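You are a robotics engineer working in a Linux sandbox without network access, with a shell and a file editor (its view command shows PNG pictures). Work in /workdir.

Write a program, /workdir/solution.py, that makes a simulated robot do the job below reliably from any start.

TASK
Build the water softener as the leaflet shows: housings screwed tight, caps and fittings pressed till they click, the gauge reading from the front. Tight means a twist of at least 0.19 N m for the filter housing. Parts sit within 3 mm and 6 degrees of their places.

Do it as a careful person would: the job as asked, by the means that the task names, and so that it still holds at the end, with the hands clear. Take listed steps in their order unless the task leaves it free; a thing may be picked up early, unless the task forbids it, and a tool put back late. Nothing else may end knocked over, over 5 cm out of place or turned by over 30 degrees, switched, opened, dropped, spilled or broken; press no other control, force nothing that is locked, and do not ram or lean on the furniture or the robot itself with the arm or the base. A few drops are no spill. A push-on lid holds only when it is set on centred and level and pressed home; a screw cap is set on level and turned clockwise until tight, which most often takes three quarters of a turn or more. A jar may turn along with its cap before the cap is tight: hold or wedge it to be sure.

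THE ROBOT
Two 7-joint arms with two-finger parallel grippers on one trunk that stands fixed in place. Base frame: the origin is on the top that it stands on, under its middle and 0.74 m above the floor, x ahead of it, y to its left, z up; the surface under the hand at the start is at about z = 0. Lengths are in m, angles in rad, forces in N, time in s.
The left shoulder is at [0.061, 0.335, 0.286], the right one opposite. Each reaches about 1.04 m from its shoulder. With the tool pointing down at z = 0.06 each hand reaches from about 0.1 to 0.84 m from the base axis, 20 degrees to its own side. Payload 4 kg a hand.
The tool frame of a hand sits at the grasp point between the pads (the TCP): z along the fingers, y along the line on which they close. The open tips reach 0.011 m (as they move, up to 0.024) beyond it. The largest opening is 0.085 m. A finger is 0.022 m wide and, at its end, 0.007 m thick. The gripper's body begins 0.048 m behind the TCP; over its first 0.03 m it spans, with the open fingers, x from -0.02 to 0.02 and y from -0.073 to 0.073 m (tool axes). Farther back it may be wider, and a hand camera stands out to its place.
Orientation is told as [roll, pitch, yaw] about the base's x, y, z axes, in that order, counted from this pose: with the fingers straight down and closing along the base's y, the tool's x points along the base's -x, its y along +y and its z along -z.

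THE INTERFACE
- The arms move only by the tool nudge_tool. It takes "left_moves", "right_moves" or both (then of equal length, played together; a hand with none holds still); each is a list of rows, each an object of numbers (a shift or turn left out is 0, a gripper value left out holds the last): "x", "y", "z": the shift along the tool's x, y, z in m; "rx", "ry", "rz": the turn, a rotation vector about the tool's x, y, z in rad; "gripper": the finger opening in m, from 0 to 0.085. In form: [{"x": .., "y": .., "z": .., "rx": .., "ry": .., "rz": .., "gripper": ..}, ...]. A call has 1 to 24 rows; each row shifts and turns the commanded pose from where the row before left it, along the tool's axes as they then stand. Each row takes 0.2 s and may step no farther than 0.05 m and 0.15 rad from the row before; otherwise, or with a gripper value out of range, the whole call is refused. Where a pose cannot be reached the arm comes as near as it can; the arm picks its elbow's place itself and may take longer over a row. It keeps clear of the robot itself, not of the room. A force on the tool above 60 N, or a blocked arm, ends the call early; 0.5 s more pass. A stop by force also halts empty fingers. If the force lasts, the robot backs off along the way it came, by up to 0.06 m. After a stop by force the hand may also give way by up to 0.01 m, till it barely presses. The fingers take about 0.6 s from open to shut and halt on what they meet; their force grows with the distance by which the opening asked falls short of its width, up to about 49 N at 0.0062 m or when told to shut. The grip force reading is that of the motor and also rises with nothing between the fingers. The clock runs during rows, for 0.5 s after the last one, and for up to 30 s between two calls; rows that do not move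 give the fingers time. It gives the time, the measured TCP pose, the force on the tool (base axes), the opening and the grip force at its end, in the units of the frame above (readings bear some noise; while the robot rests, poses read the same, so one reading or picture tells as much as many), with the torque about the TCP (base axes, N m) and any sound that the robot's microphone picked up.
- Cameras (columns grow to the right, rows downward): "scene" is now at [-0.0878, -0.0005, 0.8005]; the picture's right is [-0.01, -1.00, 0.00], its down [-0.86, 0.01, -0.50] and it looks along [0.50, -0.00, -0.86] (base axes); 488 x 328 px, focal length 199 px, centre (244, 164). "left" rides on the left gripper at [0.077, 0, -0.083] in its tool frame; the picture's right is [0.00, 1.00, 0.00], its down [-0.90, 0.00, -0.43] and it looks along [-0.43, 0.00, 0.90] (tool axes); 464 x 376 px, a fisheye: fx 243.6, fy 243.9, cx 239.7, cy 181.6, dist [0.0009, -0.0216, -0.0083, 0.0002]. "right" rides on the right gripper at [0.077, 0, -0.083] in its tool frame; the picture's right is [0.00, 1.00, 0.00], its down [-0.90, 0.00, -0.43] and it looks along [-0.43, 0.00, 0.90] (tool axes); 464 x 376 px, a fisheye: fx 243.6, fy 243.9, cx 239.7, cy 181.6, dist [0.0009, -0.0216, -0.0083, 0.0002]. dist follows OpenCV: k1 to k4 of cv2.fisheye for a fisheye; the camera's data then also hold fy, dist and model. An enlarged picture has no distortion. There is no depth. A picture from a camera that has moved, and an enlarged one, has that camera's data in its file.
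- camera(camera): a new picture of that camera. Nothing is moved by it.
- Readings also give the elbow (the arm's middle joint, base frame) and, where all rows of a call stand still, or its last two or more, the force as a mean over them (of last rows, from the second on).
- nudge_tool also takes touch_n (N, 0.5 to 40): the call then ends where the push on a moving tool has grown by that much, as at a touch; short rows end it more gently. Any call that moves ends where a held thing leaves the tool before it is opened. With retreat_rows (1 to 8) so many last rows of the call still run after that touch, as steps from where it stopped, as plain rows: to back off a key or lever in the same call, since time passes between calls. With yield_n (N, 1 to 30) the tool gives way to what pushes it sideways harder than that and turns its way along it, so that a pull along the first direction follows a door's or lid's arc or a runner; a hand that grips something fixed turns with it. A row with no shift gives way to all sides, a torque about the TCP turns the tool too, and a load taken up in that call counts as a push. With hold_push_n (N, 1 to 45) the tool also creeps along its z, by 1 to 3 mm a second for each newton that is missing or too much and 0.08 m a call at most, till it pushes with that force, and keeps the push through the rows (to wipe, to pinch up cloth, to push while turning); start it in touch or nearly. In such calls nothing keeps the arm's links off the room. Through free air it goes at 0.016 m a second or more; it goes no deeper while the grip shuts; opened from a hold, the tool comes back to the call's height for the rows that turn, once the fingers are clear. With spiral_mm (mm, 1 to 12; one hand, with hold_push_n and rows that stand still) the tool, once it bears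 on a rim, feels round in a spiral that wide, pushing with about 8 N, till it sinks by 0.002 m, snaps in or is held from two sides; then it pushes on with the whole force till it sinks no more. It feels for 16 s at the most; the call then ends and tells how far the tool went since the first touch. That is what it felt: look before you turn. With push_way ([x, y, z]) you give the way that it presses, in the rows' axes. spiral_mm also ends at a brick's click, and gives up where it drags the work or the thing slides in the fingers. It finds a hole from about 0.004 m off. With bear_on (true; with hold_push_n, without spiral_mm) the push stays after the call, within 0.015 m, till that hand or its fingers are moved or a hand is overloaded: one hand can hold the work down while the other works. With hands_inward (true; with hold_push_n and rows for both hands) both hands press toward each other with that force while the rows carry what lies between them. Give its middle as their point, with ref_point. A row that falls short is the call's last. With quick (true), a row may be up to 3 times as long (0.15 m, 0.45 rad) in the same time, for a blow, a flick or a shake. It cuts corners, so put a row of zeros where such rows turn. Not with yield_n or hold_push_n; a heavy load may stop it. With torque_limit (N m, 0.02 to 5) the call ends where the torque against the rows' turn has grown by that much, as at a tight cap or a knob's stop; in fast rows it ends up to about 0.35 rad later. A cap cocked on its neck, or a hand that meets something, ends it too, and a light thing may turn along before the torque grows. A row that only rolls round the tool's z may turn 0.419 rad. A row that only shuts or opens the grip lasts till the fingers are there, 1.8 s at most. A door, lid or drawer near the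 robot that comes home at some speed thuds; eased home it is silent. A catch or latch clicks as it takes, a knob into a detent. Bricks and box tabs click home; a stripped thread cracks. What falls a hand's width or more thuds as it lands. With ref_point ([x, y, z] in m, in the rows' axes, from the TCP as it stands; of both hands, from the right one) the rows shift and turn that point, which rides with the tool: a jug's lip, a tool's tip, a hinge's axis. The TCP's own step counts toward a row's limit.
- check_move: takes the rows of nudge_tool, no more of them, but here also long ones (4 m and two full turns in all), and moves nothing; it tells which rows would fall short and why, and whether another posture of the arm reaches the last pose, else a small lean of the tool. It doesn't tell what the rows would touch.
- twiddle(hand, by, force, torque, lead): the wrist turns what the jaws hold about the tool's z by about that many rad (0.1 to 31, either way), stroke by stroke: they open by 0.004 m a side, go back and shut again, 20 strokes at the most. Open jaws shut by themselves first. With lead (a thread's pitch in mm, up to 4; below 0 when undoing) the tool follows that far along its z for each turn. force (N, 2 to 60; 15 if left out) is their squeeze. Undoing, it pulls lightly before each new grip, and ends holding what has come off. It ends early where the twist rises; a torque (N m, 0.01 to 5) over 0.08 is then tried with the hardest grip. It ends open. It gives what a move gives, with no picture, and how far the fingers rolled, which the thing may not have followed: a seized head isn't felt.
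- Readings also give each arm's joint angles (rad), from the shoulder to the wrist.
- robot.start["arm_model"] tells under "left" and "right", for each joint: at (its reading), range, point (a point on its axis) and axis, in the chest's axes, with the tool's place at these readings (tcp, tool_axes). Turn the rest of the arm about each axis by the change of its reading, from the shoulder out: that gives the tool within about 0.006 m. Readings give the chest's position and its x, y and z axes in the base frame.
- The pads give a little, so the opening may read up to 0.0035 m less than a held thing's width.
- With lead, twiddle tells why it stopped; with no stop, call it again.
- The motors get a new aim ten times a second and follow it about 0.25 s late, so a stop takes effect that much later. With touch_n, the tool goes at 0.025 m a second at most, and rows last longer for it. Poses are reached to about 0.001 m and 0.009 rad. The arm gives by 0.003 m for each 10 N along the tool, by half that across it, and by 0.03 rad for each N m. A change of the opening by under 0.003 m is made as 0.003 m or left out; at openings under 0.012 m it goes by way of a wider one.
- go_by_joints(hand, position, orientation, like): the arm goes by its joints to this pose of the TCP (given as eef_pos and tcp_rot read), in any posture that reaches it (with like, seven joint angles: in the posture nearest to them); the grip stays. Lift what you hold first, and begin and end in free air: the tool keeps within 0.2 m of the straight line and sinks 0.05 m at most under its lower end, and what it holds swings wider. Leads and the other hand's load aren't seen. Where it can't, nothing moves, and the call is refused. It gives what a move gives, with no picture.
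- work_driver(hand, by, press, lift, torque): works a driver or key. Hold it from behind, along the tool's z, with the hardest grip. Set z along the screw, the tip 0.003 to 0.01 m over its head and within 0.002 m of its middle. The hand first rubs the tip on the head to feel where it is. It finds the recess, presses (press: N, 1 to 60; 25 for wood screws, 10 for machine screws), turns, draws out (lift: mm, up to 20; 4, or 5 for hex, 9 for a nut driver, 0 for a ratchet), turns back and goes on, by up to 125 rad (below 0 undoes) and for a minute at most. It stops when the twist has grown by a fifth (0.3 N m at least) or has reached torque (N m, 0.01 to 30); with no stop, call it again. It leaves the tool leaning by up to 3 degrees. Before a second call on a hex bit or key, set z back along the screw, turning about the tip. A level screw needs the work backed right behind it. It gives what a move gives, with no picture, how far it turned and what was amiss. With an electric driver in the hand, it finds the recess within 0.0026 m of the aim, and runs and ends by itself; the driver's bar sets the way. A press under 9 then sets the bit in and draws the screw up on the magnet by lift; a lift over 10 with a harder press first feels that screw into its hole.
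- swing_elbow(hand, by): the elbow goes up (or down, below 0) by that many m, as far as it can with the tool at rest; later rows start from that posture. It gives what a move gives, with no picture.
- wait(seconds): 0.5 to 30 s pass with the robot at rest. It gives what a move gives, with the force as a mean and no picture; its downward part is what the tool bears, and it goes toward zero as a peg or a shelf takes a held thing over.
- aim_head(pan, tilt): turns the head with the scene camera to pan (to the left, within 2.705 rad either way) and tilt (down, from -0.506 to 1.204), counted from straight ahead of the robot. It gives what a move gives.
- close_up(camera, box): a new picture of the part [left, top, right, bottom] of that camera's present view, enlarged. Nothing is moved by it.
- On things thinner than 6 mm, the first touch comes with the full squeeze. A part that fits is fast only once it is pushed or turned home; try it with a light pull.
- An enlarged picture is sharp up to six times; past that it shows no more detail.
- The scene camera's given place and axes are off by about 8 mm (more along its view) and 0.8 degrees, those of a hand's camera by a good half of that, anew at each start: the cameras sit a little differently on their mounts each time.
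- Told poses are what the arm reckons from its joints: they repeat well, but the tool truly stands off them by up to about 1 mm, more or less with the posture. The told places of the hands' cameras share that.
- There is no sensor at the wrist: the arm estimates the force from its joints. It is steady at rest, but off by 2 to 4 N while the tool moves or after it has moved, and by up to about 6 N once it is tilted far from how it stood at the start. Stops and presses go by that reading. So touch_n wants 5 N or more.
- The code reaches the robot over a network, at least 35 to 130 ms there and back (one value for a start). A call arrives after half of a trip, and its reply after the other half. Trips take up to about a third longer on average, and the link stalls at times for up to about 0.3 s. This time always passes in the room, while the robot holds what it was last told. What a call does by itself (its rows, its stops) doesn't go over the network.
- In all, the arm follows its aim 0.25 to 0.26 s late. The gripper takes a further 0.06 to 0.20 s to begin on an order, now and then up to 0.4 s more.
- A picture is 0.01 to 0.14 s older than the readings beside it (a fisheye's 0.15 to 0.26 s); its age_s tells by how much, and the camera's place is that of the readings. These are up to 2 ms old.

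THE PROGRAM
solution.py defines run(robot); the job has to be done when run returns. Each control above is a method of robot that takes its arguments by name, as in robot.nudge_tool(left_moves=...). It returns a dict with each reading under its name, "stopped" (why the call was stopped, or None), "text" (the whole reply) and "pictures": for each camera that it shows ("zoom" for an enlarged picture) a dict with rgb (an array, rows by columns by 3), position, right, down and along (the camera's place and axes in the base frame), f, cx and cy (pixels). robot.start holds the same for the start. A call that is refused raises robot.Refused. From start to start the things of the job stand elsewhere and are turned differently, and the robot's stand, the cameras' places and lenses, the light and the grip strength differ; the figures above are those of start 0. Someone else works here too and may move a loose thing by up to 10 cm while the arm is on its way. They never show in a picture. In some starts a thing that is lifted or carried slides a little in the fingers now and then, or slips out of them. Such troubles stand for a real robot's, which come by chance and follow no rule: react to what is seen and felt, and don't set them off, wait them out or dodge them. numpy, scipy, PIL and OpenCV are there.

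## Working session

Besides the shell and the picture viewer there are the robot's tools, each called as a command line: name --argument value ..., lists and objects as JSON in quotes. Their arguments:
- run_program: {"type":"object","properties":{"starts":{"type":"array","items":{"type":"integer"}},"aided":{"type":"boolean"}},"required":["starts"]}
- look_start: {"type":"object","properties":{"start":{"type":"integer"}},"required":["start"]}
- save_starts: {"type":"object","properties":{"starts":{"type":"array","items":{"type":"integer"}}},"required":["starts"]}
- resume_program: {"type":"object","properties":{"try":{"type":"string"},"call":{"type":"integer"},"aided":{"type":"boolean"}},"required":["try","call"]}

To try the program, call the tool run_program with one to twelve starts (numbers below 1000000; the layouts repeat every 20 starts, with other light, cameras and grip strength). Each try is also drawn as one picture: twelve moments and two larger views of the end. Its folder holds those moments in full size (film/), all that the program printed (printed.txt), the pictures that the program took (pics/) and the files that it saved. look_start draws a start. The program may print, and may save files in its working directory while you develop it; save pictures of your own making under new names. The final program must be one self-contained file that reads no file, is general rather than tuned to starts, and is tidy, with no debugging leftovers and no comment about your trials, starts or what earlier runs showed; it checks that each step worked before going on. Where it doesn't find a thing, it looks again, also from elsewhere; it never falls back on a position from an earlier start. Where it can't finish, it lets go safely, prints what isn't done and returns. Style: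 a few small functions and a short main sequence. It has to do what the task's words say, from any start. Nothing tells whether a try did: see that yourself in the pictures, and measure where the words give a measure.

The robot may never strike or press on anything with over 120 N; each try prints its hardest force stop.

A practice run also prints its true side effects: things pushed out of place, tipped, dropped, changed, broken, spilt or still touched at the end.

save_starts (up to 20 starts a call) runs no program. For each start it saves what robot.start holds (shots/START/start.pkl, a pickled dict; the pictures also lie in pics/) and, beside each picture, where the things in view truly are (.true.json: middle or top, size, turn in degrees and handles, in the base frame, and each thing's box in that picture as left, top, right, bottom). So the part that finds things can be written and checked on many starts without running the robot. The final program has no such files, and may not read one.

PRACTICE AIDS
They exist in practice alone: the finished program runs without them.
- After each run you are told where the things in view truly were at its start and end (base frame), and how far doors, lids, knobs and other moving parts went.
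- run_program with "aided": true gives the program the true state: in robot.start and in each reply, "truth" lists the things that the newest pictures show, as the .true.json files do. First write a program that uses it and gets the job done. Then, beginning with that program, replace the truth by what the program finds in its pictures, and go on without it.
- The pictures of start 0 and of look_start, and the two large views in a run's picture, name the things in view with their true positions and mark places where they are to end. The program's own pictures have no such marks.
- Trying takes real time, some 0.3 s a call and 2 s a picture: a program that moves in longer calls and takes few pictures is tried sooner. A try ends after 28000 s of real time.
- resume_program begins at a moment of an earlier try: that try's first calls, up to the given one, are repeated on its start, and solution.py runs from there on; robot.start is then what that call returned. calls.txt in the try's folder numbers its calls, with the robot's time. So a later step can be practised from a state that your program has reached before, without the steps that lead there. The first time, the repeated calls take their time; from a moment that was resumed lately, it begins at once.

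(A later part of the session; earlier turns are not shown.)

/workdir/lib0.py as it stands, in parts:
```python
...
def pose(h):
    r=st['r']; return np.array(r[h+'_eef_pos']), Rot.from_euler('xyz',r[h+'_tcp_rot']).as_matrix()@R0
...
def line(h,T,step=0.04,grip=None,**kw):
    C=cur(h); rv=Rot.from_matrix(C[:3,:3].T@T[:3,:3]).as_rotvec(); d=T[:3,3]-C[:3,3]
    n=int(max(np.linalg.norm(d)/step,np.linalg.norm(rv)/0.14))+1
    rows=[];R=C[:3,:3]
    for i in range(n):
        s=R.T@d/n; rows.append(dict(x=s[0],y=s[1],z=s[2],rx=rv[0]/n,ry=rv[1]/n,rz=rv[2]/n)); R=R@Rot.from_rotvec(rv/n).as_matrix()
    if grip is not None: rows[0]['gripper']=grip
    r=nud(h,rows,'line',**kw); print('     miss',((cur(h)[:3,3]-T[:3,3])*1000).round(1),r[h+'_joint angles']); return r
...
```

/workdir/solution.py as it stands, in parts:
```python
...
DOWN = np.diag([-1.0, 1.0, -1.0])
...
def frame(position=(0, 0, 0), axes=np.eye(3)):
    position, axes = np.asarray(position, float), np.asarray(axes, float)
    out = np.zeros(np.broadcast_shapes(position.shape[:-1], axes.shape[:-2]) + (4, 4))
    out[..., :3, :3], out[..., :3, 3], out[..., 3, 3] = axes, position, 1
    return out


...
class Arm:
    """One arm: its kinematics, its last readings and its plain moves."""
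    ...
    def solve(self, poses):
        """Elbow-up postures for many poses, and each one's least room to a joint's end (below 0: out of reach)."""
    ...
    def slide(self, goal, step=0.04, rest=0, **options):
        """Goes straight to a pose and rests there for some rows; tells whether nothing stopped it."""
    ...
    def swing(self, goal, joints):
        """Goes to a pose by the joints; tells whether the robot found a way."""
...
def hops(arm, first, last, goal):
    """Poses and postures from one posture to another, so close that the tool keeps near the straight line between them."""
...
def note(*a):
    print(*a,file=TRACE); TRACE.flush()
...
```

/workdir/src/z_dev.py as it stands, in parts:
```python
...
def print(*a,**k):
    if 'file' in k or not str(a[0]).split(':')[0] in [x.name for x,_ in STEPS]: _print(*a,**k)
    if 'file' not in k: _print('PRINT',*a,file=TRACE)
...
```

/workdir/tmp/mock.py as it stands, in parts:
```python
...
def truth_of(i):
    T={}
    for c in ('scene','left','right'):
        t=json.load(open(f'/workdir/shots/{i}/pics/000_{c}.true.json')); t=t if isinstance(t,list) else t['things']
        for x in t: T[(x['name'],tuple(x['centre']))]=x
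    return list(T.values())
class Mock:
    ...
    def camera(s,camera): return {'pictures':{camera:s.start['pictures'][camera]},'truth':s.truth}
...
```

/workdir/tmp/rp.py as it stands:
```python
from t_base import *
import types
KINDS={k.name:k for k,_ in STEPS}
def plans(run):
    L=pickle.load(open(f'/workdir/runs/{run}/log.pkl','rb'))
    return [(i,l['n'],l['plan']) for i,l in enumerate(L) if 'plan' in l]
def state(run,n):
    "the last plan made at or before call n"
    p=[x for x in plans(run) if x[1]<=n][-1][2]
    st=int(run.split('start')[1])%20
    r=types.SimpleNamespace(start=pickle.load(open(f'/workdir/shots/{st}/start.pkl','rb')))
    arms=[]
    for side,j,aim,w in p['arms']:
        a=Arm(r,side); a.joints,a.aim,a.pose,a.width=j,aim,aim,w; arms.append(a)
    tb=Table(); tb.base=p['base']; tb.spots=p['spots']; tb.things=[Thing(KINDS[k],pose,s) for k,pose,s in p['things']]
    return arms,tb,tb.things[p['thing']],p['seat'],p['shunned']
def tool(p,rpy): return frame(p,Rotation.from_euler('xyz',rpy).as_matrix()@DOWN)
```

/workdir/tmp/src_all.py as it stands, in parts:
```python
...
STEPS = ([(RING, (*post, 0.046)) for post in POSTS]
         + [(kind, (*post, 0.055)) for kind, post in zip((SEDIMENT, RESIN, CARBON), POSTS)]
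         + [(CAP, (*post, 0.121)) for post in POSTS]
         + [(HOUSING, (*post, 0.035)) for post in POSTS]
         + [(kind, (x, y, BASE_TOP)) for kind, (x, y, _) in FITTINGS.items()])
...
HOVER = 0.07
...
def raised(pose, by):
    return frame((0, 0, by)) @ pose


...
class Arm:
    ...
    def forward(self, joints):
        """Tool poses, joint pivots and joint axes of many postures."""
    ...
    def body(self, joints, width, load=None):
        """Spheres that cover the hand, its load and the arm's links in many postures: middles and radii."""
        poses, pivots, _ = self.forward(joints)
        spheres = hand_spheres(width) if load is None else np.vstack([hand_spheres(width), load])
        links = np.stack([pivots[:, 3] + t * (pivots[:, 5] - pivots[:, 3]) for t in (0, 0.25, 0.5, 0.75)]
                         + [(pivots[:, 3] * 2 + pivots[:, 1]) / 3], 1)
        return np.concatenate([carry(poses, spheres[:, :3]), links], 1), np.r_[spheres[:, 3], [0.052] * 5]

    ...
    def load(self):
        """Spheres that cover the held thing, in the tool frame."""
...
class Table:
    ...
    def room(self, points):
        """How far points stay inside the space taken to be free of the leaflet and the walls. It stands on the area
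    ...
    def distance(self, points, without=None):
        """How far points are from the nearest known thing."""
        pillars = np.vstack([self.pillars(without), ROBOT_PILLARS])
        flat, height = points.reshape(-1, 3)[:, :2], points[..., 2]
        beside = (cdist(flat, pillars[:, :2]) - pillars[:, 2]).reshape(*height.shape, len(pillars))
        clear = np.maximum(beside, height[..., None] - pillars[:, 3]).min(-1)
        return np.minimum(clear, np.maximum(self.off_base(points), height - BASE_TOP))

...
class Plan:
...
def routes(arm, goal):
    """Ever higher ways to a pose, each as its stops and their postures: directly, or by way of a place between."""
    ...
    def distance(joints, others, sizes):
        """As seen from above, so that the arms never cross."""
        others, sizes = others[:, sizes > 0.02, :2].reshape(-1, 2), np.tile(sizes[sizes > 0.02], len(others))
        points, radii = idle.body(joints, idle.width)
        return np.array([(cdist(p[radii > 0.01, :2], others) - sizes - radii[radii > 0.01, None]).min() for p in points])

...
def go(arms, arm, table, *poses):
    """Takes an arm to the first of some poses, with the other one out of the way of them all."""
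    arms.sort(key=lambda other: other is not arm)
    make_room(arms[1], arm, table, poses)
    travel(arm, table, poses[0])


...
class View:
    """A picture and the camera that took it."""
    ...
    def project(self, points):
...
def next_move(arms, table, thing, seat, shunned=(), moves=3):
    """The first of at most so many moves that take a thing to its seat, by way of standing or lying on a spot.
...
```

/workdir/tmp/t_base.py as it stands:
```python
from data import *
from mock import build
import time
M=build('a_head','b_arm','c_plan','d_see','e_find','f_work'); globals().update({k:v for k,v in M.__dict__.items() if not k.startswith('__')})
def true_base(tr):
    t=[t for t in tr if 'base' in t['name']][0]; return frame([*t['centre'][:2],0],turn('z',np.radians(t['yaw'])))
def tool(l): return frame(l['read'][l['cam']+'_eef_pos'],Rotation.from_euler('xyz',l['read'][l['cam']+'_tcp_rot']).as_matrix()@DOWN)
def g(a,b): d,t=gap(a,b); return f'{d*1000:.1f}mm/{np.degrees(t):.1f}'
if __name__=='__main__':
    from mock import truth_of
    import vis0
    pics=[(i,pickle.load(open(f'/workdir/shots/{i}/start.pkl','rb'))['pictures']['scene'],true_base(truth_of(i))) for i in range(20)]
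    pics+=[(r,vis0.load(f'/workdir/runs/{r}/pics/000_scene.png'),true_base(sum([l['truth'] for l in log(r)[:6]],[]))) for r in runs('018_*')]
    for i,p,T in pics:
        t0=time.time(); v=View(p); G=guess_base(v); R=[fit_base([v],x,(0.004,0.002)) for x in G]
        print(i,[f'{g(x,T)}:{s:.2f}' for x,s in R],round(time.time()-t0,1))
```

View /workdir/tmp/a.png

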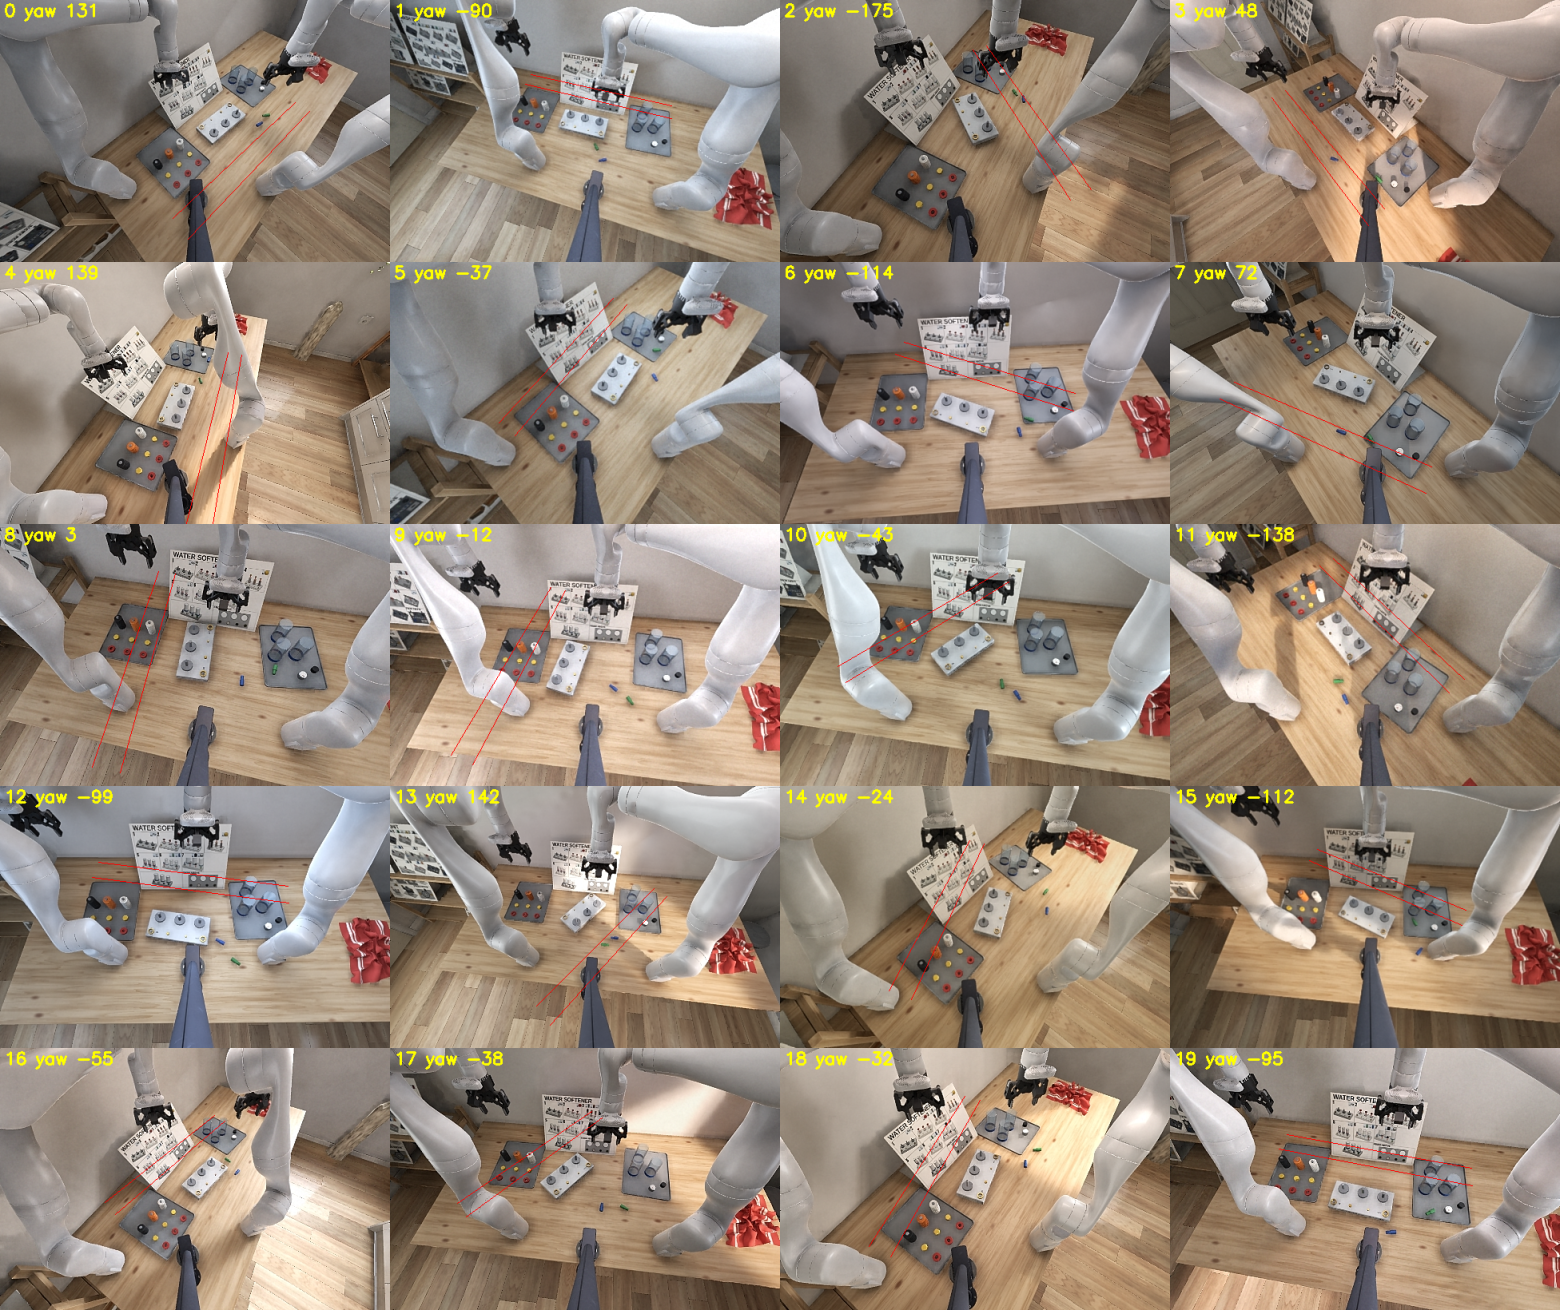

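```bash
cd /workdir/tmp && cat > t1.py <<'EOF'
from t_base import *
from mock import truth_of
print(sorted({t['name'] for i in range(20) for t in truth_of(i)}))
ims=[]
for i in range(20):
    s=pickle.load(open(f'/workdir/shots/{i}/start.pkl','rb')); tr=truth_of(i); v=View(s['pictures']['scene']); im=np.ascontiguousarray(s['pictures']['scene']['rgb'])
    names={k.name for k,_ in STEPS}; P=np.array([t['centre'][:2] for t in tr if t['name'] in names]); T=true_base(tr)
    c=np.mean([t['centre'][:2] for t in tr if t['name'].endswith('cartridge')],0); h=np.mean([t['centre'][:2] for t in tr if 'housing' in t['name']],0)
    away=(c-h)[::-1]*(1,-1); away/=np.linalg.norm(away); away*=np.sign(away@c); back=(P@away).max()
    u=np.linalg.svd(P-P.mean(0))[2][1]; u*=np.sign(u@P.mean(0))
    S=np.array([(0.061,0.335),(0.061,-0.335)])
    print(i,len(P),'away',np.degrees(np.arctan2(*away[::-1])).round(0),'pca',np.degrees(np.arctan2(*u[::-1])).round(0),'back',back.round(2),'row',(c@away-back).round(2),'base',(T[:2,3]@away-back).round(2),'shoulder',((S@away).max()-back).round(2),
      'hands',[(np.array(s[k+'_eef_pos'][:2])@away-back).round(2).item() for k in('left','right')],'elbows',[(np.array(s[k+'_elbow'][:2])@away-back).round(2).item() for k in('left','right')])
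    for d in (0.1,0.2,0.3):
        pts=v.project(np.array([[*(away*(back+d)+x*away[::-1]*(1,-1)),0] for x in (-0.6,0.7)])).astype(int); cv2.line(im,tuple(map(int,pts[0])),tuple(map(int,pts[1])),(255,0,0),1)
    ims.append(cv2.resize(im,(390,262),interpolation=cv2.INTER_AREA))
cv2.imwrite('a.png',np.vstack([np.hstack(ims[r*4:r*4+4]) for r in range(5)])[...,::-1])
EOF
OMP_NUM_THREADS=1 python t1.py
```

```text
['carbon cartridge', 'cartridge cap', 'filter housing', 'inlet nipple', 'outlet nipple', 'pressure gauge', 'resin cartridge', 'sealing ring', 'sediment cartridge', 'softener base']
0 15 away 48.0 pca 46.0 back 0.3 row -0.06 base -0.14 shoulder -0.01 hands [0.07, -0.29] elbows [0.07, -0.6]
1 15 away 5.0 pca 4.0 back 0.49 row -0.06 base -0.14 shoulder -0.41 hands [0.02, -0.12] elbows [-0.24, -0.32]
2 15 away 49.0 pca 46.0 back 0.3 row -0.06 base -0.17 shoulder -0.01 hands [0.02, -0.25] elbows [0.05, -0.57]
3 15 away -43.0 pca -44.0 back 0.33 row -0.06 base -0.11 shoulder -0.05 hands [-0.36, -0.05] elbows [-0.45, -0.05]
4 15 away 45.0 pca 45.0 back 0.3 row -0.06 base -0.16 shoulder -0.02 hands [0.07, -0.25] elbows [0.06, -0.28]
5 15 away 45.0 pca 45.0 back 0.31 row -0.06 base -0.15 shoulder -0.02 hands [0.07, -0.28] elbows [0.07, -0.59]
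6 15 away 0.0 pca -1.0 back 0.41 row -0.06 base -0.18 shoulder -0.34 hands [0.06, 0.05] elbows [-0.21, -0.2]
7 15 away -45.0 pca -46.0 back 0.31 row -0.06 base -0.14 shoulder -0.03 hands [-0.28, -0.05] elbows [-0.6, -0.04]
8 15 away 2.0 pca 2.0 back 0.46 row -0.06 base -0.13 shoulder -0.39 hands [-0.01, -0.09] elbows [-0.31, -0.29]
9 15 away 3.0 pca 2.0 back 0.43 row -0.06 base -0.15 shoulder -0.35 hands [0.06, -0.05] elbows [-0.19, -0.27]
10 15 away 2.0 pca -1.0 back 0.52 row -0.06 base -0.15 shoulder -0.45 hands [-0.02, -0.14] elbows [-0.28, -0.36]
11 15 away -44.0 pca -46.0 back 0.31 row -0.06 base -0.13 shoulder -0.03 hands [-0.37, -0.03] elbows [-0.4, -0.03]
12 15 away 1.0 pca -1.0 back 0.36 row -0.06 base -0.18 shoulder -0.29 hands [0.14, 0.01] elbows [-0.1, -0.2]
13 15 away 1.0 pca -1.0 back 0.51 row -0.06 base -0.14 shoulder -0.45 hands [-0.04, -0.14] elbows [-0.33, -0.35]
14 15 away 49.0 pca 46.0 back 0.3 row -0.06 base -0.15 shoulder -0.01 hands [0.03, -0.23] elbows [0.02, -0.53]
15 15 away 0.0 pca -1.0 back 0.36 row -0.06 base -0.15 shoulder -0.29 hands [0.08, 0.02] elbows [-0.19, -0.18]
16 15 away 46.0 pca 45.0 back 0.31 row -0.06 base -0.18 shoulder -0.02 hands [0.02, -0.27] elbows [0.02, -0.31]
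17 15 away 2.0 pca -0.0 back 0.52 row -0.06 base -0.15 shoulder -0.45 hands [-0.05, -0.14] elbows [-0.34, -0.36]
18 15 away 45.0 pca 43.0 back 0.31 row -0.06 base -0.13 shoulder -0.02 hands [0.04, -0.19] elbows [0.08, -0.5]
19 15 away 1.0 pca -0.0 back 0.41 row -0.06 base -0.2 shoulder -0.34 hands [0.04, -0.03] elbows [-0.2, -0.26]
```

View /workdir/tmp/a.png

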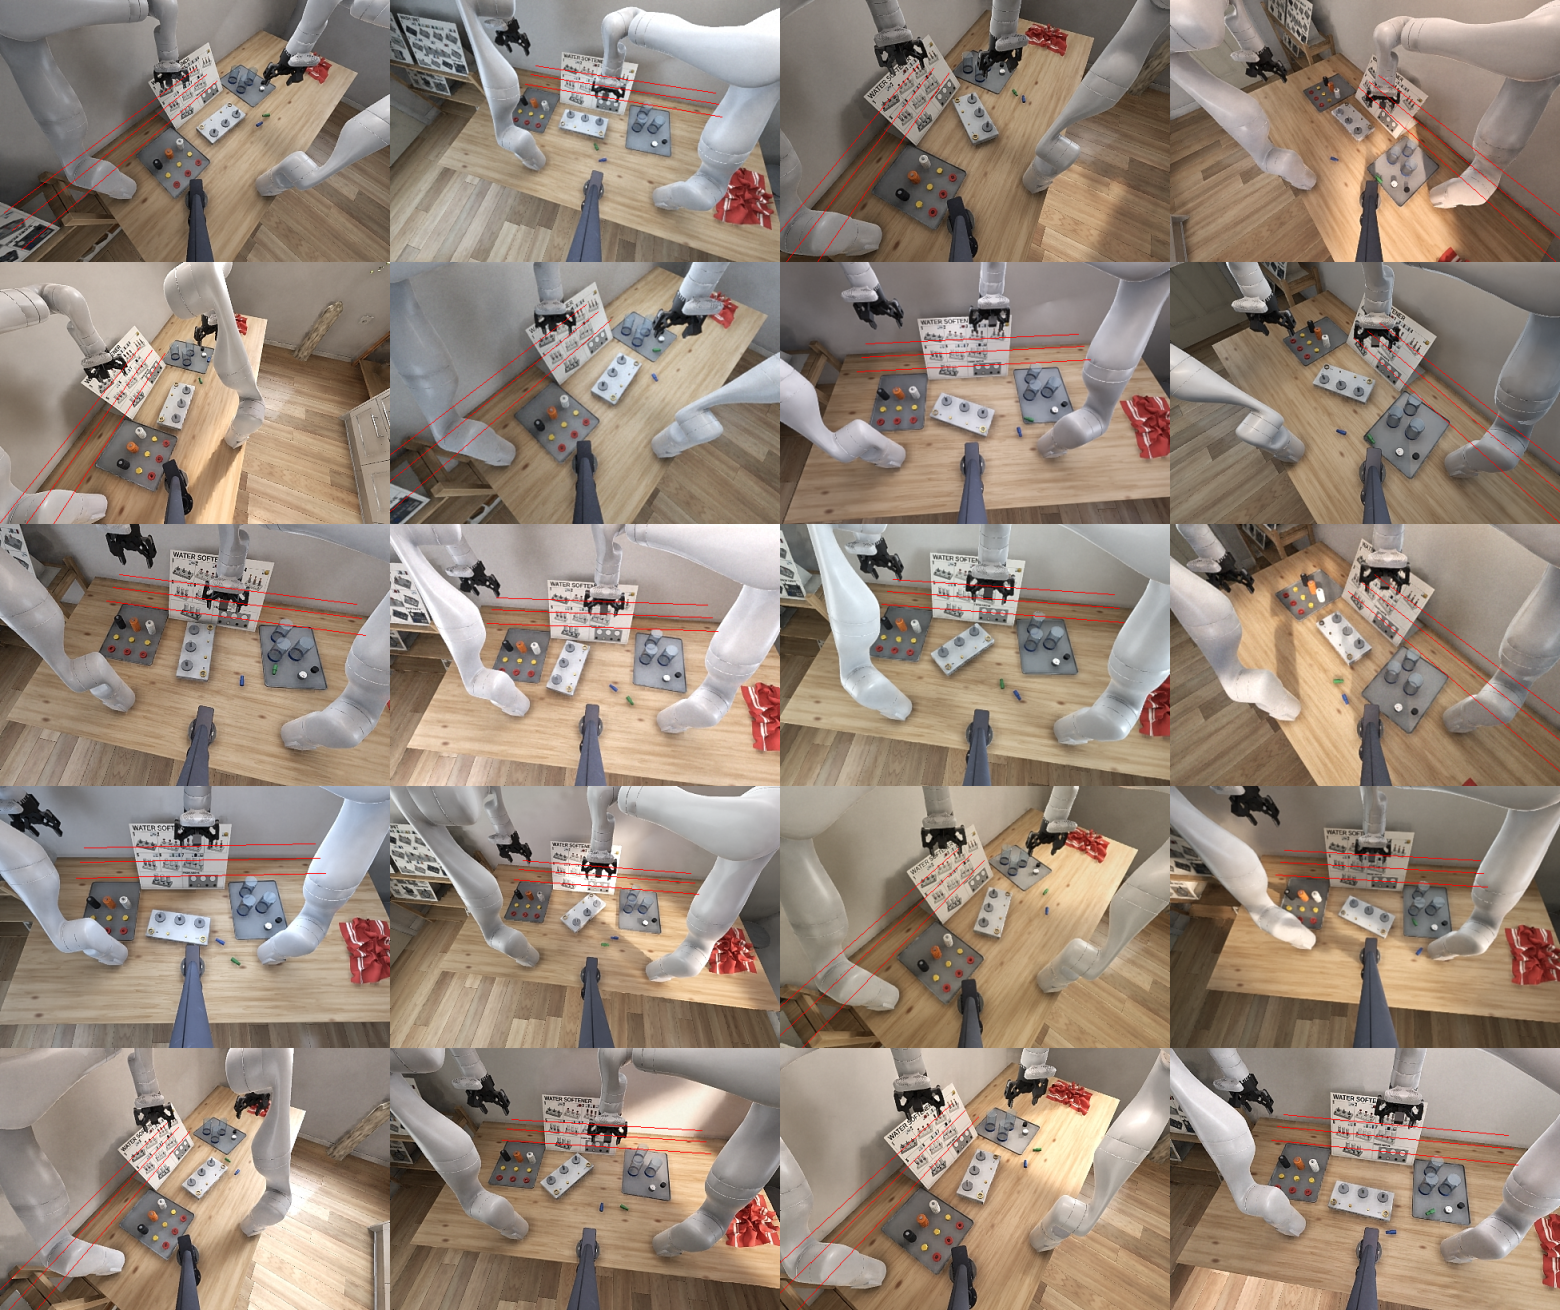

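```bash
cd /workdir/tmp && ls; cat mock.py; python - <<'EOF'
import pickle,numpy as np
s=pickle.load(open('/workdir/shots/16/start.pkl','rb')); print(np.round(s['arm_model']['left']['range'],2))
EOF
```

```text
a.png
b.png
c.png
cal.pkl
col.py
ctx.sh
data.py
dbg1.py
dbg2.py
dbg3.py
det.pkl
e1.py
ed.py
ex_cap.png
ex_carbon.png
ex_gauge.png
ex_housing.png
ex_knob.png
ex_sediment.png
ims.pkl
log.pkl
m0.png
m1.npy
m1.png
m2.npy
meas1.py
meas2.py
mock.py
offline.py
res.sh
rp.py
set.pkl
slides.py
src_all.py
t.py
t1.py
t_aim.py
t_all.py
t_base.py
t_bias.py
t_cal.py
t_det.py
t_dial.py
t_dim.py
t_dim2.py
t_drop.py
t_end.py
t_ex.py
t_false.py
t_fd.py
t_floor.py
t_g.py
t_gd.py
t_h.py
t_h0.py
t_h1.py
t_h2.py
t_h3.py
t_hole.py
t_moved.py
t_odd.py
t_off.py
t_press.py
t_ref.py
t_s0.py
t_sag.py
t_sane.py
t_see.py
t_set.py
t_show.py
t_slide.py
tr.sh
trace.txt
v1.py
"""Ideal kinematic stand-in for the robot; records the closest approach to the true leaflet and wall."""
import sys,json,pickle,time,types,numpy as np
def build(*names):
    src=''.join(open(f'/workdir/src/{n}.py').read() for n in names)
    M=types.ModuleType('M'); sys.modules['M']=M; exec(compile(src,'src','exec'),M.__dict__); open('/workdir/tmp/src_all.py','w').write(src); return M
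def truth_of(i):
    T={}
    for c in ('scene','left','right'):
        t=json.load(open(f'/workdir/shots/{i}/pics/000_{c}.true.json')); t=t if isinstance(t,list) else t['things']
        for x in t: T[(x['name'],tuple(x['centre']))]=x
    return list(T.values())
class Mock:
    class Refused(Exception): pass
    def __init__(s,M,i):
        s.M=M; s.start=dict(pickle.load(open(f'/workdir/shots/{i}/start.pkl','rb'))); s.start['truth']=s.truth=truth_of(i); s.state=dict(s.start); s.t=0
        s.arms={h:M.Arm(s,h) for h in ('left','right')}; s.worst=dict(leaf=1,wall=1,arm=1); s.started=False
        rings=sorted([x for x in s.truth if 'ring' in x['name']],key=lambda x:np.linalg.norm(np.array(x['centre'])-[y for y in s.truth if 'sediment' in y['name']][0]['centre']))
        s.tab=M.frame([*rings[0]['centre'][:2],0],M.turn('z',np.radians(rings[0]['yaw'])))
    def check(s,h,qs):
        a=s.arms[h]; p,r=a.body(qs,a.width); l=s.M.carry(np.linalg.inv(s.tab),p)
        wall=0.375-l[...,1]-r
        leaf=np.max([(0.225+0.577*l[...,2]-l[...,1])*0.866,abs(l[...,0]-0.273)-0.19,l[...,2]-0.27],0)-r
        o=s.arms['left' if h=='right' else 'right']; po,ro=o.body(o.joints[None],o.width)
        arm=(s.M.cdist(p.reshape(-1,3),po[0])-ro-np.tile(r,len(p))[:,None]).min()
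        if s.t>4:
            for k,v in (('leaf',leaf.min()),('wall',wall.min()),('arm',arm)): s.worst[k]=min(s.worst[k],round(float(v),3))
    def reply(s,h,pose,q):
        a=s.arms[h]; s.check(h,np.linspace(a.joints,q,15)); a.pose=pose; a.joints=q
        s.state.update({f'{h}_eef_pos':pose[:3,3].tolist(),f'{h}_tcp_rot':s.M.Rotation.from_matrix(pose[:3,:3]@s.M.DOWN).as_euler('xyz').tolist(),f'{h}_joint angles':q.tolist(),f'{h}_gripper_width':a.width,'time':s.t,'stopped':None})
        return dict(s.state)
    def nudge_tool(s,left_moves=None,right_moves=None,**kw):
        h='left' if left_moves else 'right'; a=s.arms[h]; p=a.pose
        for r in left_moves or right_moves:
            p=p@s.M.frame([r.get(k,0) for k in 'xyz'],s.M.Rotation.from_rotvec([r.get('r'+k,0) for k in 'xyz']).as_matrix()); s.t+=0.2
            a.width=r.get('gripper',a.width)
        s.t+=0.6; return s.reply(h,p,a.solve(p[None])[0][0])
    def go_by_joints(s,hand,position,orientation,like):
        s.t+=1+abs(np.array(like)-s.arms[hand].joints).max()/0.36
        return s.reply(hand,s.M.frame(position,s.M.Rotation.from_euler('xyz',orientation).as_matrix()@s.M.DOWN),np.array(like))
    def check_move(s,**kw): return {'text':''}
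    def camera(s,camera): return {'pictures':{camera:s.start['pictures'][camera]},'truth':s.truth}
    def close_up(s,camera,box): return {'pictures':{'zoom':s.start['pictures'][camera]},'truth':s.truth}
if __name__=='__main__':
    import os; os.chdir('/workdir/tmp')
    M=build('a_head','b_arm','c_plan','x_survey','z_dev')
    for i in range(20):
        r=Mock(M,i); M.LOG.clear(); M.SEEN.clear(); M.run(r); print(i,round(r.t),r.worst)
[[-3.05  3.05]
 [-2.2   2.2 ]
 [-3.05  3.05]
 [ 0.03  2.53]
 [-3.05  3.05]
 [-2.04  2.04]
 [-3.05  3.05]]
```

```bash
cd /workdir && grep -h REFUSED runs/02[3-6]*/trace.txt | sed 's/.*like/like/' | cut -c1-330 | sort | uniq -c | sort -rn | head; cd tmp; cat > t1.py <<'EOF'
from rp import *
arms,tb,th,seat,sh=state('026_start19',855)
a=[a for a in arms if a.side=='left'][0]; q=np.array([[0.561, 0.921, 0.0, 2.473, 1.177, 0.854, 2.858]])
P,R=a.body(q,0.016); d=tb.distance(P,th)-R; print(d.min(),P[0,d.argmin()],R[d.argmin()]); print(a.forward(q)[1][0].round(3), a.lengths, a.shoulder)
arms,tb,th,seat,sh=state('026_start14',492); a,b=arms; print(a.side,a.joints,b.joints,a.aim[:3,3],b.aim[:3,3],th.kind.name)
p=next_move(arms,tb,th,seat); print(p.arm.side)
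import traceback
a.swing=b.swing=lambda *x:True; a.slide=b.slide=lambda *x:True
try: go(arms,p.arm,tb,raised(th.pose@p.grasp,HOVER),raised(p.goal@p.grasp,HOVER))
except Trouble: traceback.print_exc()
for x in arms:
    P,R=x.body(x.joints[None],x.width); print(x.side,'things',(tb.distance(P)-R).min().round(3),'room',(tb.room(P)-R).min().round(3))
EOF
OMP_NUM_THREADS=1 python t1.py 2>&1 | cut -c1-200
```

```text
      3 like': [0.566, 0.919, 0.0, 2.482, 1.19, 0.848, 2.848]} it found no way there; nothing moved
      3 like': [0.561, 0.921, 0.0, 2.473, 1.177, 0.854, 2.858]} it found no way there; nothing moved
      1 like': [2.618, -0.046, -0.0, 1.929, 0.0, 1.258, -0.523]} it found no way there; nothing moved
      1 like': [2.356, -0.247, -0.0, 2.09, 0.0, 1.299, 0.785]} it found no way there; nothing moved
      1 like': [2.031, -0.096, 0.004, 1.968, 0.0, 1.269, -0.457]} it found no way there; nothing moved
      1 like': [1.372, -0.477, -0.018, 2.416, 0.04, 1.245, -2.402]} it found no way there; nothing moved
      1 like': [1.114, 1.007, 0.0, 1.912, -0.646, -1.098, 0.139]} it found no way there; nothing moved
      1 like': [1.079, -0.553, -0.0, 2.525, 0.059, 1.228, -2.43]} it found no way there; nothing moved
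      1 like': [0.383, 1.09, -0.0, 1.295, 1.342, 1.163, -2.307]} it found no way there; nothing moved
      1 like': [-0.313, 0.794, -0.0, 2.105, -2.084, 0.675, -0.291]} it found no way there; nothing moved
0.035457621755014795 [0.28 0.24 0.2 ] 0.046
[[0.06 0.33 0.16]
 [0.06 0.34 0.29]
 [0.21 0.25 0.41]
 [0.35 0.16 0.54]
 [0.3  0.18 0.34]
 [0.28 0.19 0.24]
 [0.28 0.33 0.14]] [0.42 0.31 0.31] [0.06 0.33 0.29]
right [-0.33 -0.19  0.02  2.05  0.    1.29  2.44] [ 0.6   0.74  0.01  0.92  0.    1.48 -0.07] [ 0.27 -0.41  0.3 ] [ 0.55 -0.01  0.26] filter housing
right
right things 0.068 room 0.085
left things 0.081 room 0.019
```

```bash
cd /workdir/tmp; cat > t1.py <<'EOF'
from rp import *
import traceback
for k in (9,10,11):
  arms,tb,th,seat,sh=state('026_start14',492); a,b=arms; seat=STEPS[k][1]
  p=next_move(arms,tb,th,seat); print(p.arm.side,p.goal[:3,3])
  a.swing=b.swing=lambda *x:True; a.slide=b.slide=lambda *x:True
  M.travel=lambda arm,table,goal:print('  travel',arm.side,goal[:3,3].round(2),[(round(s[0][2,3],2),len(s),(table.distance(P)-R).min().round(3).item(),(table.room(P)-R).min().round(3).item()) for s,j in routes(arm,goal) for P,R in [arm.body(np.linspace(j[:-1],j[1:],24).reshape(-1,7),arm.width)]][::2])
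  M.go(arms,p.arm,tb,raised(th.pose@p.grasp,HOVER),raised(p.goal@p.grasp,HOVER))
EOF
OMP_NUM_THREADS=1 python t1.py 2>&1 | sed 's/np.float64//g' | cut -c1-420
```

```text
right [ 0.34 -0.09  0.03]
  travel left [0.32 0.36 0.46] [((0.26), 2, 0.081, -0.136), ((0.26), 3, 0.081, -0.161), ((0.28), 3, 0.082, -0.082), ((0.3), 2, 0.082, -0.134), ((0.3), 3, 0.082, -0.16), ((0.32), 3, 0.081, -0.081), ((0.34), 2, 0.082, -0.133), ((0.34), 3, 0.081, -0.16), ((0.36), 3, 0.081, -0.081), ((0.38), 2, 0.084, -0.137), ((0.38), 3, 0.08, -0.161)]
  travel right [ 0.68 -0.31  0.18] [((0.3), 2, 0.052, 0.085), ((0.3), 3, 0.052, 0.085), ((0.3), 3, 0.068, 0.085), ((0.3), 2, 0.068, 0.085), ((0.3), 3, 0.068, 0.085), ((0.3), 3, 0.068, 0.085), ((0.3), 2, 0.068, 0.085), ((0.3), 3, 0.068, 0.085), ((0.3), 3, 0.068, 0.085), ((0.3), 2, 0.068, 0.085), ((0.3), 3, 0.068, 0.085), ((0.32), 3, 0.069, 0.086), ((0.34), 2, 0.069, 0.086), ((0.34), 3, 0.069, 0.086)]
right [ 0.43 -0.13  0.03]
  travel left [0.3  0.23 0.46] [((0.26), 2, 0.081, -0.014), ((0.26), 3, 0.081, -0.067), ((0.28), 3, 0.082, -0.008), ((0.3), 2, 0.082, -0.013), ((0.3), 3, 0.082, -0.067), ((0.32), 3, 0.081, -0.007), ((0.34), 2, 0.082, -0.013), ((0.34), 3, 0.08, -0.067), ((0.36), 3, 0.081, -0.007), ((0.38), 2, 0.084, -0.013), ((0.38), 3, 0.08, -0.067)]
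  travel right [ 0.68 -0.31  0.18] [((0.3), 2, 0.052, 0.085), ((0.3), 3, 0.052, 0.085), ((0.3), 3, 0.068, 0.085), ((0.3), 2, 0.068, 0.085), ((0.3), 3, 0.068, 0.085), ((0.3), 3, 0.068, 0.085), ((0.3), 2, 0.068, 0.085), ((0.3), 3, 0.068, 0.085), ((0.3), 3, 0.068, 0.085), ((0.3), 2, 0.068, 0.085), ((0.3), 3, 0.068, 0.085), ((0.32), 3, 0.069, 0.086), ((0.34), 2, 0.069, 0.086), ((0.34), 3, 0.069, 0.086)]
right [ 0.51 -0.16  0.03]
  travel left [0.22 0.13 0.46] [((0.26), 2, 0.081, 0.019), ((0.26), 3, 0.081, 0.0), ((0.28), 3, 0.082, 0.021), ((0.3), 2, 0.082, 0.021), ((0.3), 3, 0.082, 0.0), ((0.32), 3, 0.081, 0.021), ((0.34), 2, 0.082, 0.021), ((0.34), 3, 0.081, 0.0), ((0.36), 3, 0.081, 0.021), ((0.38), 2, 0.084, 0.021), ((0.38), 3, 0.081, 0.0)]
  travel right [ 0.68 -0.31  0.18] [((0.3), 2, 0.052, 0.085), ((0.3), 3, 0.052, 0.085), ((0.3), 3, 0.068, 0.085), ((0.3), 2, 0.068, 0.085), ((0.3), 3, 0.068, 0.085), ((0.3), 3, 0.068, 0.085), ((0.3), 2, 0.068, 0.085), ((0.3), 3, 0.068, 0.085), ((0.3), 3, 0.068, 0.085), ((0.3), 2, 0.068, 0.085), ((0.3), 3, 0.068, 0.085), ((0.32), 3, 0.069, 0.086), ((0.34), 2, 0.069, 0.086), ((0.34), 3, 0.069, 0.086)]
```

```bash
cd /workdir && cat build.sh && cat > src/x_probe.py <<'EOF'
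def _run(robot):
    arms=[Arm(robot,'left'),Arm(robot,'right')]
    for arm in arms:
        arm.slide(raised(arm.aim,0.1))
        q=np.array([np.sign(arm.shoulder[1])*0.9,-0.12,0,0.35,0,0.3,np.sign(arm.joints[6])*1.5])
        note('joints',arm.joints,q,arm.sense)
        for hop in hops(arm,arm.joints,q,arm.forward(q[None])[0][0]): arm.swing(*hop)
        note('joints',arm.joints)
    ims=[]
    for tilt in (-0.5,0.4):
        for pan in (1.9,0.9,-0.3,-1.6):
            robot.aim_head(pan=pan,tilt=tilt); ims.append(robot.camera(camera='scene')['pictures']['scene']['rgb'])
    cv2.imwrite('room.png',np.vstack([np.hstack(ims[:4]),np.hstack(ims[4:])])[...,::-1])
    for arm in arms:
        goal=frame((0.35,arm.shoulder[1]*0.6,0.3),DOWN); q=arm.solve(goal[None])[0][0]
        for hop in hops(arm,arm.joints,q,goal): arm.swing(*hop)
EOF
./build.sh && cat src/x_probe.py >> solution.py
```

```text
#!/bin/sh
cd /workdir; cat src/a_head.py src/b_arm.py src/c_plan.py src/d_see.py src/e_find.py src/f_work.py $([ "$1" = final ] || echo src/z_dev.py) > solution.py; python -m pyflakes solution.py 2>/dev/null; python -m py_compile solution.py
```

run_program --starts '[16,12]'

```text
start 16: the program ran to its end; ended at 60 s after 34 calls; force stops 0; side effects: none; picture: runs/027_start16/film.png
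truly, at the start (base frame, m): softener base middle [0.387, -0.191, 0.043], turned -55.0 degrees; sealing ring middle [0.177, -0.014, 0.009], turned -45.0 degrees; sediment cartridge middle [0.269, 0.078, 0.041], turned -45.0 degrees; sealing ring middle [0.124, 0.039, 0.009], turned -45.0 degrees; resin cartridge middle [0.216, 0.131, 0.041], turned -45.0 degrees; sealing ring middle [0.071, 0.092, 0.009], turned -45.0 degrees; carbon cartridge middle [0.163, 0.184, 0.041], turned -45.0 degrees; cartridge cap middle [0.221, 0.03, 0.011], turned -45.0 degrees; filter housing middle [0.672, -0.343, 0.06], turned -55.0 degrees; cartridge cap middle [0.168, 0.083, 0.011], turned -45.0 degrees; filter housing middle [0.733, -0.413, 0.06], turned -55.0 degrees; cartridge cap middle [0.115, 0.136, 0.011], turned -45.0 degrees; filter housing middle [0.765, -0.309, 0.06], turned -55.0 degrees; inlet nipple middle [0.377, -0.39, 0.009], turned 126.0 degrees; outlet nipple middle [0.479, -0.368, 0.009], turned -147.0 degrees; pressure gauge middle [0.655, -0.476, 0.015], turned -55.0 degrees
truly, at the end (base frame, m): softener base middle [0.387, -0.191, 0.043], turned -55.0 degrees; sealing ring middle [0.177, -0.014, 0.009], turned -45.0 degrees; sediment cartridge middle [0.269, 0.078, 0.041], turned -45.0 degrees; sealing ring middle [0.124, 0.039, 0.009], turned -45.0 degrees; resin cartridge middle [0.216, 0.131, 0.041], turned -45.0 degrees; sealing ring middle [0.071, 0.092, 0.009], turned -45.0 degrees; carbon cartridge middle [0.163, 0.184, 0.041], turned -45.0 degrees; cartridge cap middle [0.221, 0.03, 0.011], turned -45.0 degrees; filter housing middle [0.672, -0.343, 0.06], turned -55.0 degrees; cartridge cap middle [0.168, 0.083, 0.011], turned -45.0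 degrees; filter housing middle [0.733, -0.413, 0.06], turned -55.0 degrees; cartridge cap middle [0.115, 0.136, 0.011], turned -45.0 degrees; filter housing middle [0.765, -0.309, 0.06], turned -55.0 degrees; inlet nipple middle [0.377, -0.39, 0.009], turned 126.0 degrees; outlet nipple middle [0.479, -0.368, 0.009], turned -147.0 degrees; pressure gauge middle [0.655, -0.476, 0.015], turned -55.0 degrees

start 12: the program crashed; ended at 3 s after 2 calls; force stops 0; side effects: none; picture: runs/027_start12/film.png
truly, at the start (base frame, m): softener base middle [0.178, 0.063, 0.043], turned -99.0 degrees; sealing ring middle [0.165, 0.315, 0.009], turned -90.0 degrees; sediment cartridge middle [0.295, 0.315, 0.041], turned -90.0 degrees; sealing ring middle [0.165, 0.39, 0.009], turned -90.0 degrees; resin cartridge middle [0.295, 0.39, 0.041], turned -90.0 degrees; sealing ring middle [0.165, 0.465, 0.009], turned -90.0 degrees; carbon cartridge middle [0.295, 0.465, 0.041], turned -90.0 degrees; cartridge cap middle [0.227, 0.315, 0.011], turned -90.0 degrees; filter housing middle [0.269, -0.243, 0.06], turned -88.0 degrees; cartridge cap middle [0.227, 0.39, 0.011], turned -90.0 degrees; filter housing middle [0.282, -0.334, 0.06], turned -88.0 degrees; cartridge cap middle [0.227, 0.465, 0.011], turned -90.0 degrees; filter housing middle [0.365, -0.264, 0.06], turned -88.0 degrees; inlet nipple middle [0.114, -0.123, 0.009], turned 59.0 degrees; outlet nipple middle [0.026, -0.184, 0.009], turned -127.0 degrees; pressure gauge middle [0.183, -0.346, 0.015], turned -88.0 degrees
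truly, at the end (base frame, m): softener base middle [0.178, 0.063, 0.043], turned -99.0 degrees; sealing ring middle [0.165, 0.315, 0.009], turned -90.0 degrees; sediment cartridge middle [0.295, 0.315, 0.041], turned -90.0 degrees; sealing ring middle [0.165, 0.39, 0.009], turned -90.0 degrees; resin cartridge middle [0.295, 0.39, 0.041], turned -90.0 degrees; sealing ring middle [0.165, 0.465, 0.009], turned -90.0 degrees; carbon cartridge middle [0.295, 0.465, 0.041], turned -90.0 degrees; cartridge cap middle [0.227, 0.315, 0.011], turned -90.0 degrees; filter housing middle [0.269, -0.243, 0.06], turned -88.0 degrees; cartridge cap middle [0.227, 0.39, 0.011], turned -90.0 degrees; filter housing middle [0.282, -0.334, 0.06], turned -88.0 degrees; cartridge cap middle [0.227, 0.465, 0.011], turned -90.0 degrees; filter housing middle [0.365, -0.264, 0.06], turned -88.0 degrees; inlet nipple middle [0.114, -0.123, 0.009], turned 59.0 degrees; outlet nipple middle [0.026, -0.184, 0.009], turned -127.0 degrees; pressure gauge middle [0.183, -0.346, 0.015], turned -88.0 degrees
Traceback (most recent call last):
  File "solution.py", line 1462, in run
    try: _run(Spy(robot))
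         ~~~~^^^^^^^^^^^^
  File "solution.py", line 1471, in _run
    for hop in hops(arm,arm.joints,q,arm.forward(q[None])[0][0]): arm.swing(*hop)
                                                                  ~~~~~~~~~^^^^^^
  File "solution.py", line 261, in swing
    raise Trouble("the arm was stopped on its way")
<run_path>.Trouble: the arm was stopped on its way
```

```bash
cd /workdir && cut -c1-260 runs/027_start12/trace.txt; cut -c1-200 runs/027_start16/trace.txt | grep -v picture
```

```text
1 1.2 L slide<_run  [0.4874, 0.5729, 0.3631] [0.002, -0.002, -0.002] F [0.8, 0.3, 0.1] w 0.0851 0.2  
joints [-0.213  0.454  0.538  1.138 -0.227  1.604 -2.443] [ 0.9  -0.12  0.    0.35  0.    0.3  -1.5 ] [-1.  1.  1.  1.  1.  1.  1.]
2 3.0 L swing<_run {'off': 0.22} [0.5684, 0.4733, 0.4759] [0.258, -0.22, -0.522] F [3.0, -2.1, -0.7] w 0.0856 0.1 STOP stopped (left hand): the arm was blocked (hand on something outside) 
real 3.411900520324707 cpu 0.4458168
1 1.2 L slide<_run  [0.46, 0.0088, 0.4634] [-0.002, -0.002, 0.0] F [0.3, 0.1, 0.8] w 0.0853 0.0  
joints [ 0.593  0.583 -0.251  0.557  0.152  2.009  2.402] [ 0.9  -0.12  0.    0.35  0.    0.3   1.5 ] [-1.  1.  1.  1.  1.  1.  1.]
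2 3.3 L swing<_run {'off': 0.06} [0.5011, -0.0766, 0.6202] [-0.548, -0.365, 0.293] F [1.6, -0.6, -0.3] w 0.0853 0.2  
3 5.3 L swing<_run {'off': 0.05} [0.47, -0.0979, 0.857] [-1.277, -0.386, 0.653] F [0.7, -1.2, 0.4] w 0.0853 0.2  
4 7.5 L swing<_run {'off': 0.14} [0.3507, -0.0111, 1.1048] [-1.956, -0.157, 0.775] F [0.0, -0.4, 1.1] w 0.0853 0.0  
5 9.7 L swing<_run {'off': 0.03} [0.1693, 0.1906, 1.277] [-2.613, 0.037, 0.613] F [0.3, -1.8, -0.9] w 0.0853 0.0  
joints [ 0.867 -0.119 -0.009  0.344 -0.028  0.304  1.508]
6 10.9 R slide<_run  [0.4777, -0.4058, 0.4357] [-0.002, -0.002, 0.002] F [0.8, -3.1, 0.8] w 0.0853 0.1  
joints [ 0.564  0.445  1.319  1.152 -0.447  1.841 -2.539] [-0.9  -0.12  0.    0.35  0.    0.3  -1.5 ] [ 1.  1. -1.  1. -1.  1. -1.]
7 12.9 R swing<_run {'off': 0.02} [0.5605, -0.5636, 0.5526] [-0.405, -0.387, 0.307] F [0.5, -1.9, -0.7] w 0.0853 0.1  
8 14.8 R swing<_run {'off': 0.01} [0.5437, -0.6816, 0.7838] [-1.134, -0.483, 0.707] F [0.6, -1.1, -1.2] w 0.0853 0.1  
9 16.7 R swing<_run {'off': 0.11} [0.3906, -0.6728, 1.0673] [-1.897, -0.234, 0.862] F [-1.3, -0.1, -5.0] w 0.0853 0.0  
10 18.6 R swing<_run {'off': 0.01} [0.1724, -0.47, 1.2761] [-2.606, 0.038, 0.606] F [-1.6, 2.2, -4.3] w 0.0853 0.1  
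joints [-0.899 -0.117 -0.002  0.34   0.009  0.314 -1.501]
27 39.0 L swing<_run {'off': 0.1} [0.375, 0.0218, 1.0747] [-1.972, -0.208, 0.882] F [0.4, -0.8, 0.8] w 0.0853 0.0  
28 40.8 L swing<_run {'off': 0.14} [0.5, -0.0104, 0.7806] [-1.267, -0.506, 0.754] F [2.0, -0.4, 0.7] w 0.0853 0.0  
29 42.7 L swing<_run {'off': 0.16} [0.4898, 0.0693, 0.4919] [-0.478, -0.468, 0.311] F [0.4, -0.3, 1.7] w 0.0853 0.1  
30 44.6 L swing<_run {'off': 0.18} [0.3494, 0.1984, 0.3] [-0.004, -0.002, 0.005] F [0.5, 0.3, -0.5] w 0.0853 0.0  
31 48.5 R swing<_run {'off': 0.03} [0.4331, -0.5664, 1.0734] [-2.332, 0.995, 0.331] F [-1.2, -0.1, -3.7] w 0.0853 0.0  
32 52.4 R swing<_run {'off': 0.06} [0.6012, -0.4588, 0.7802] [1.129, 0.909, -2.168] F [-0.1, -0.1, 0.9] w 0.0853 0.0  
33 56.2 R swing<_run {'off': 0.21} [0.5602, -0.281, 0.4924] [0.653, -0.056, -1.407] F [0.7, -1.6, 1.7] w 0.0853 0.1  
34 60.1 R swing<_run {'off': 0.15} [0.3502, -0.1978, 0.2999] [-0.004, -0.002, -0.002] F [0.9, -1.3, 0.4] w 0.0853 0.1  
real 68.36565041542053 cpu 0.736026239
```

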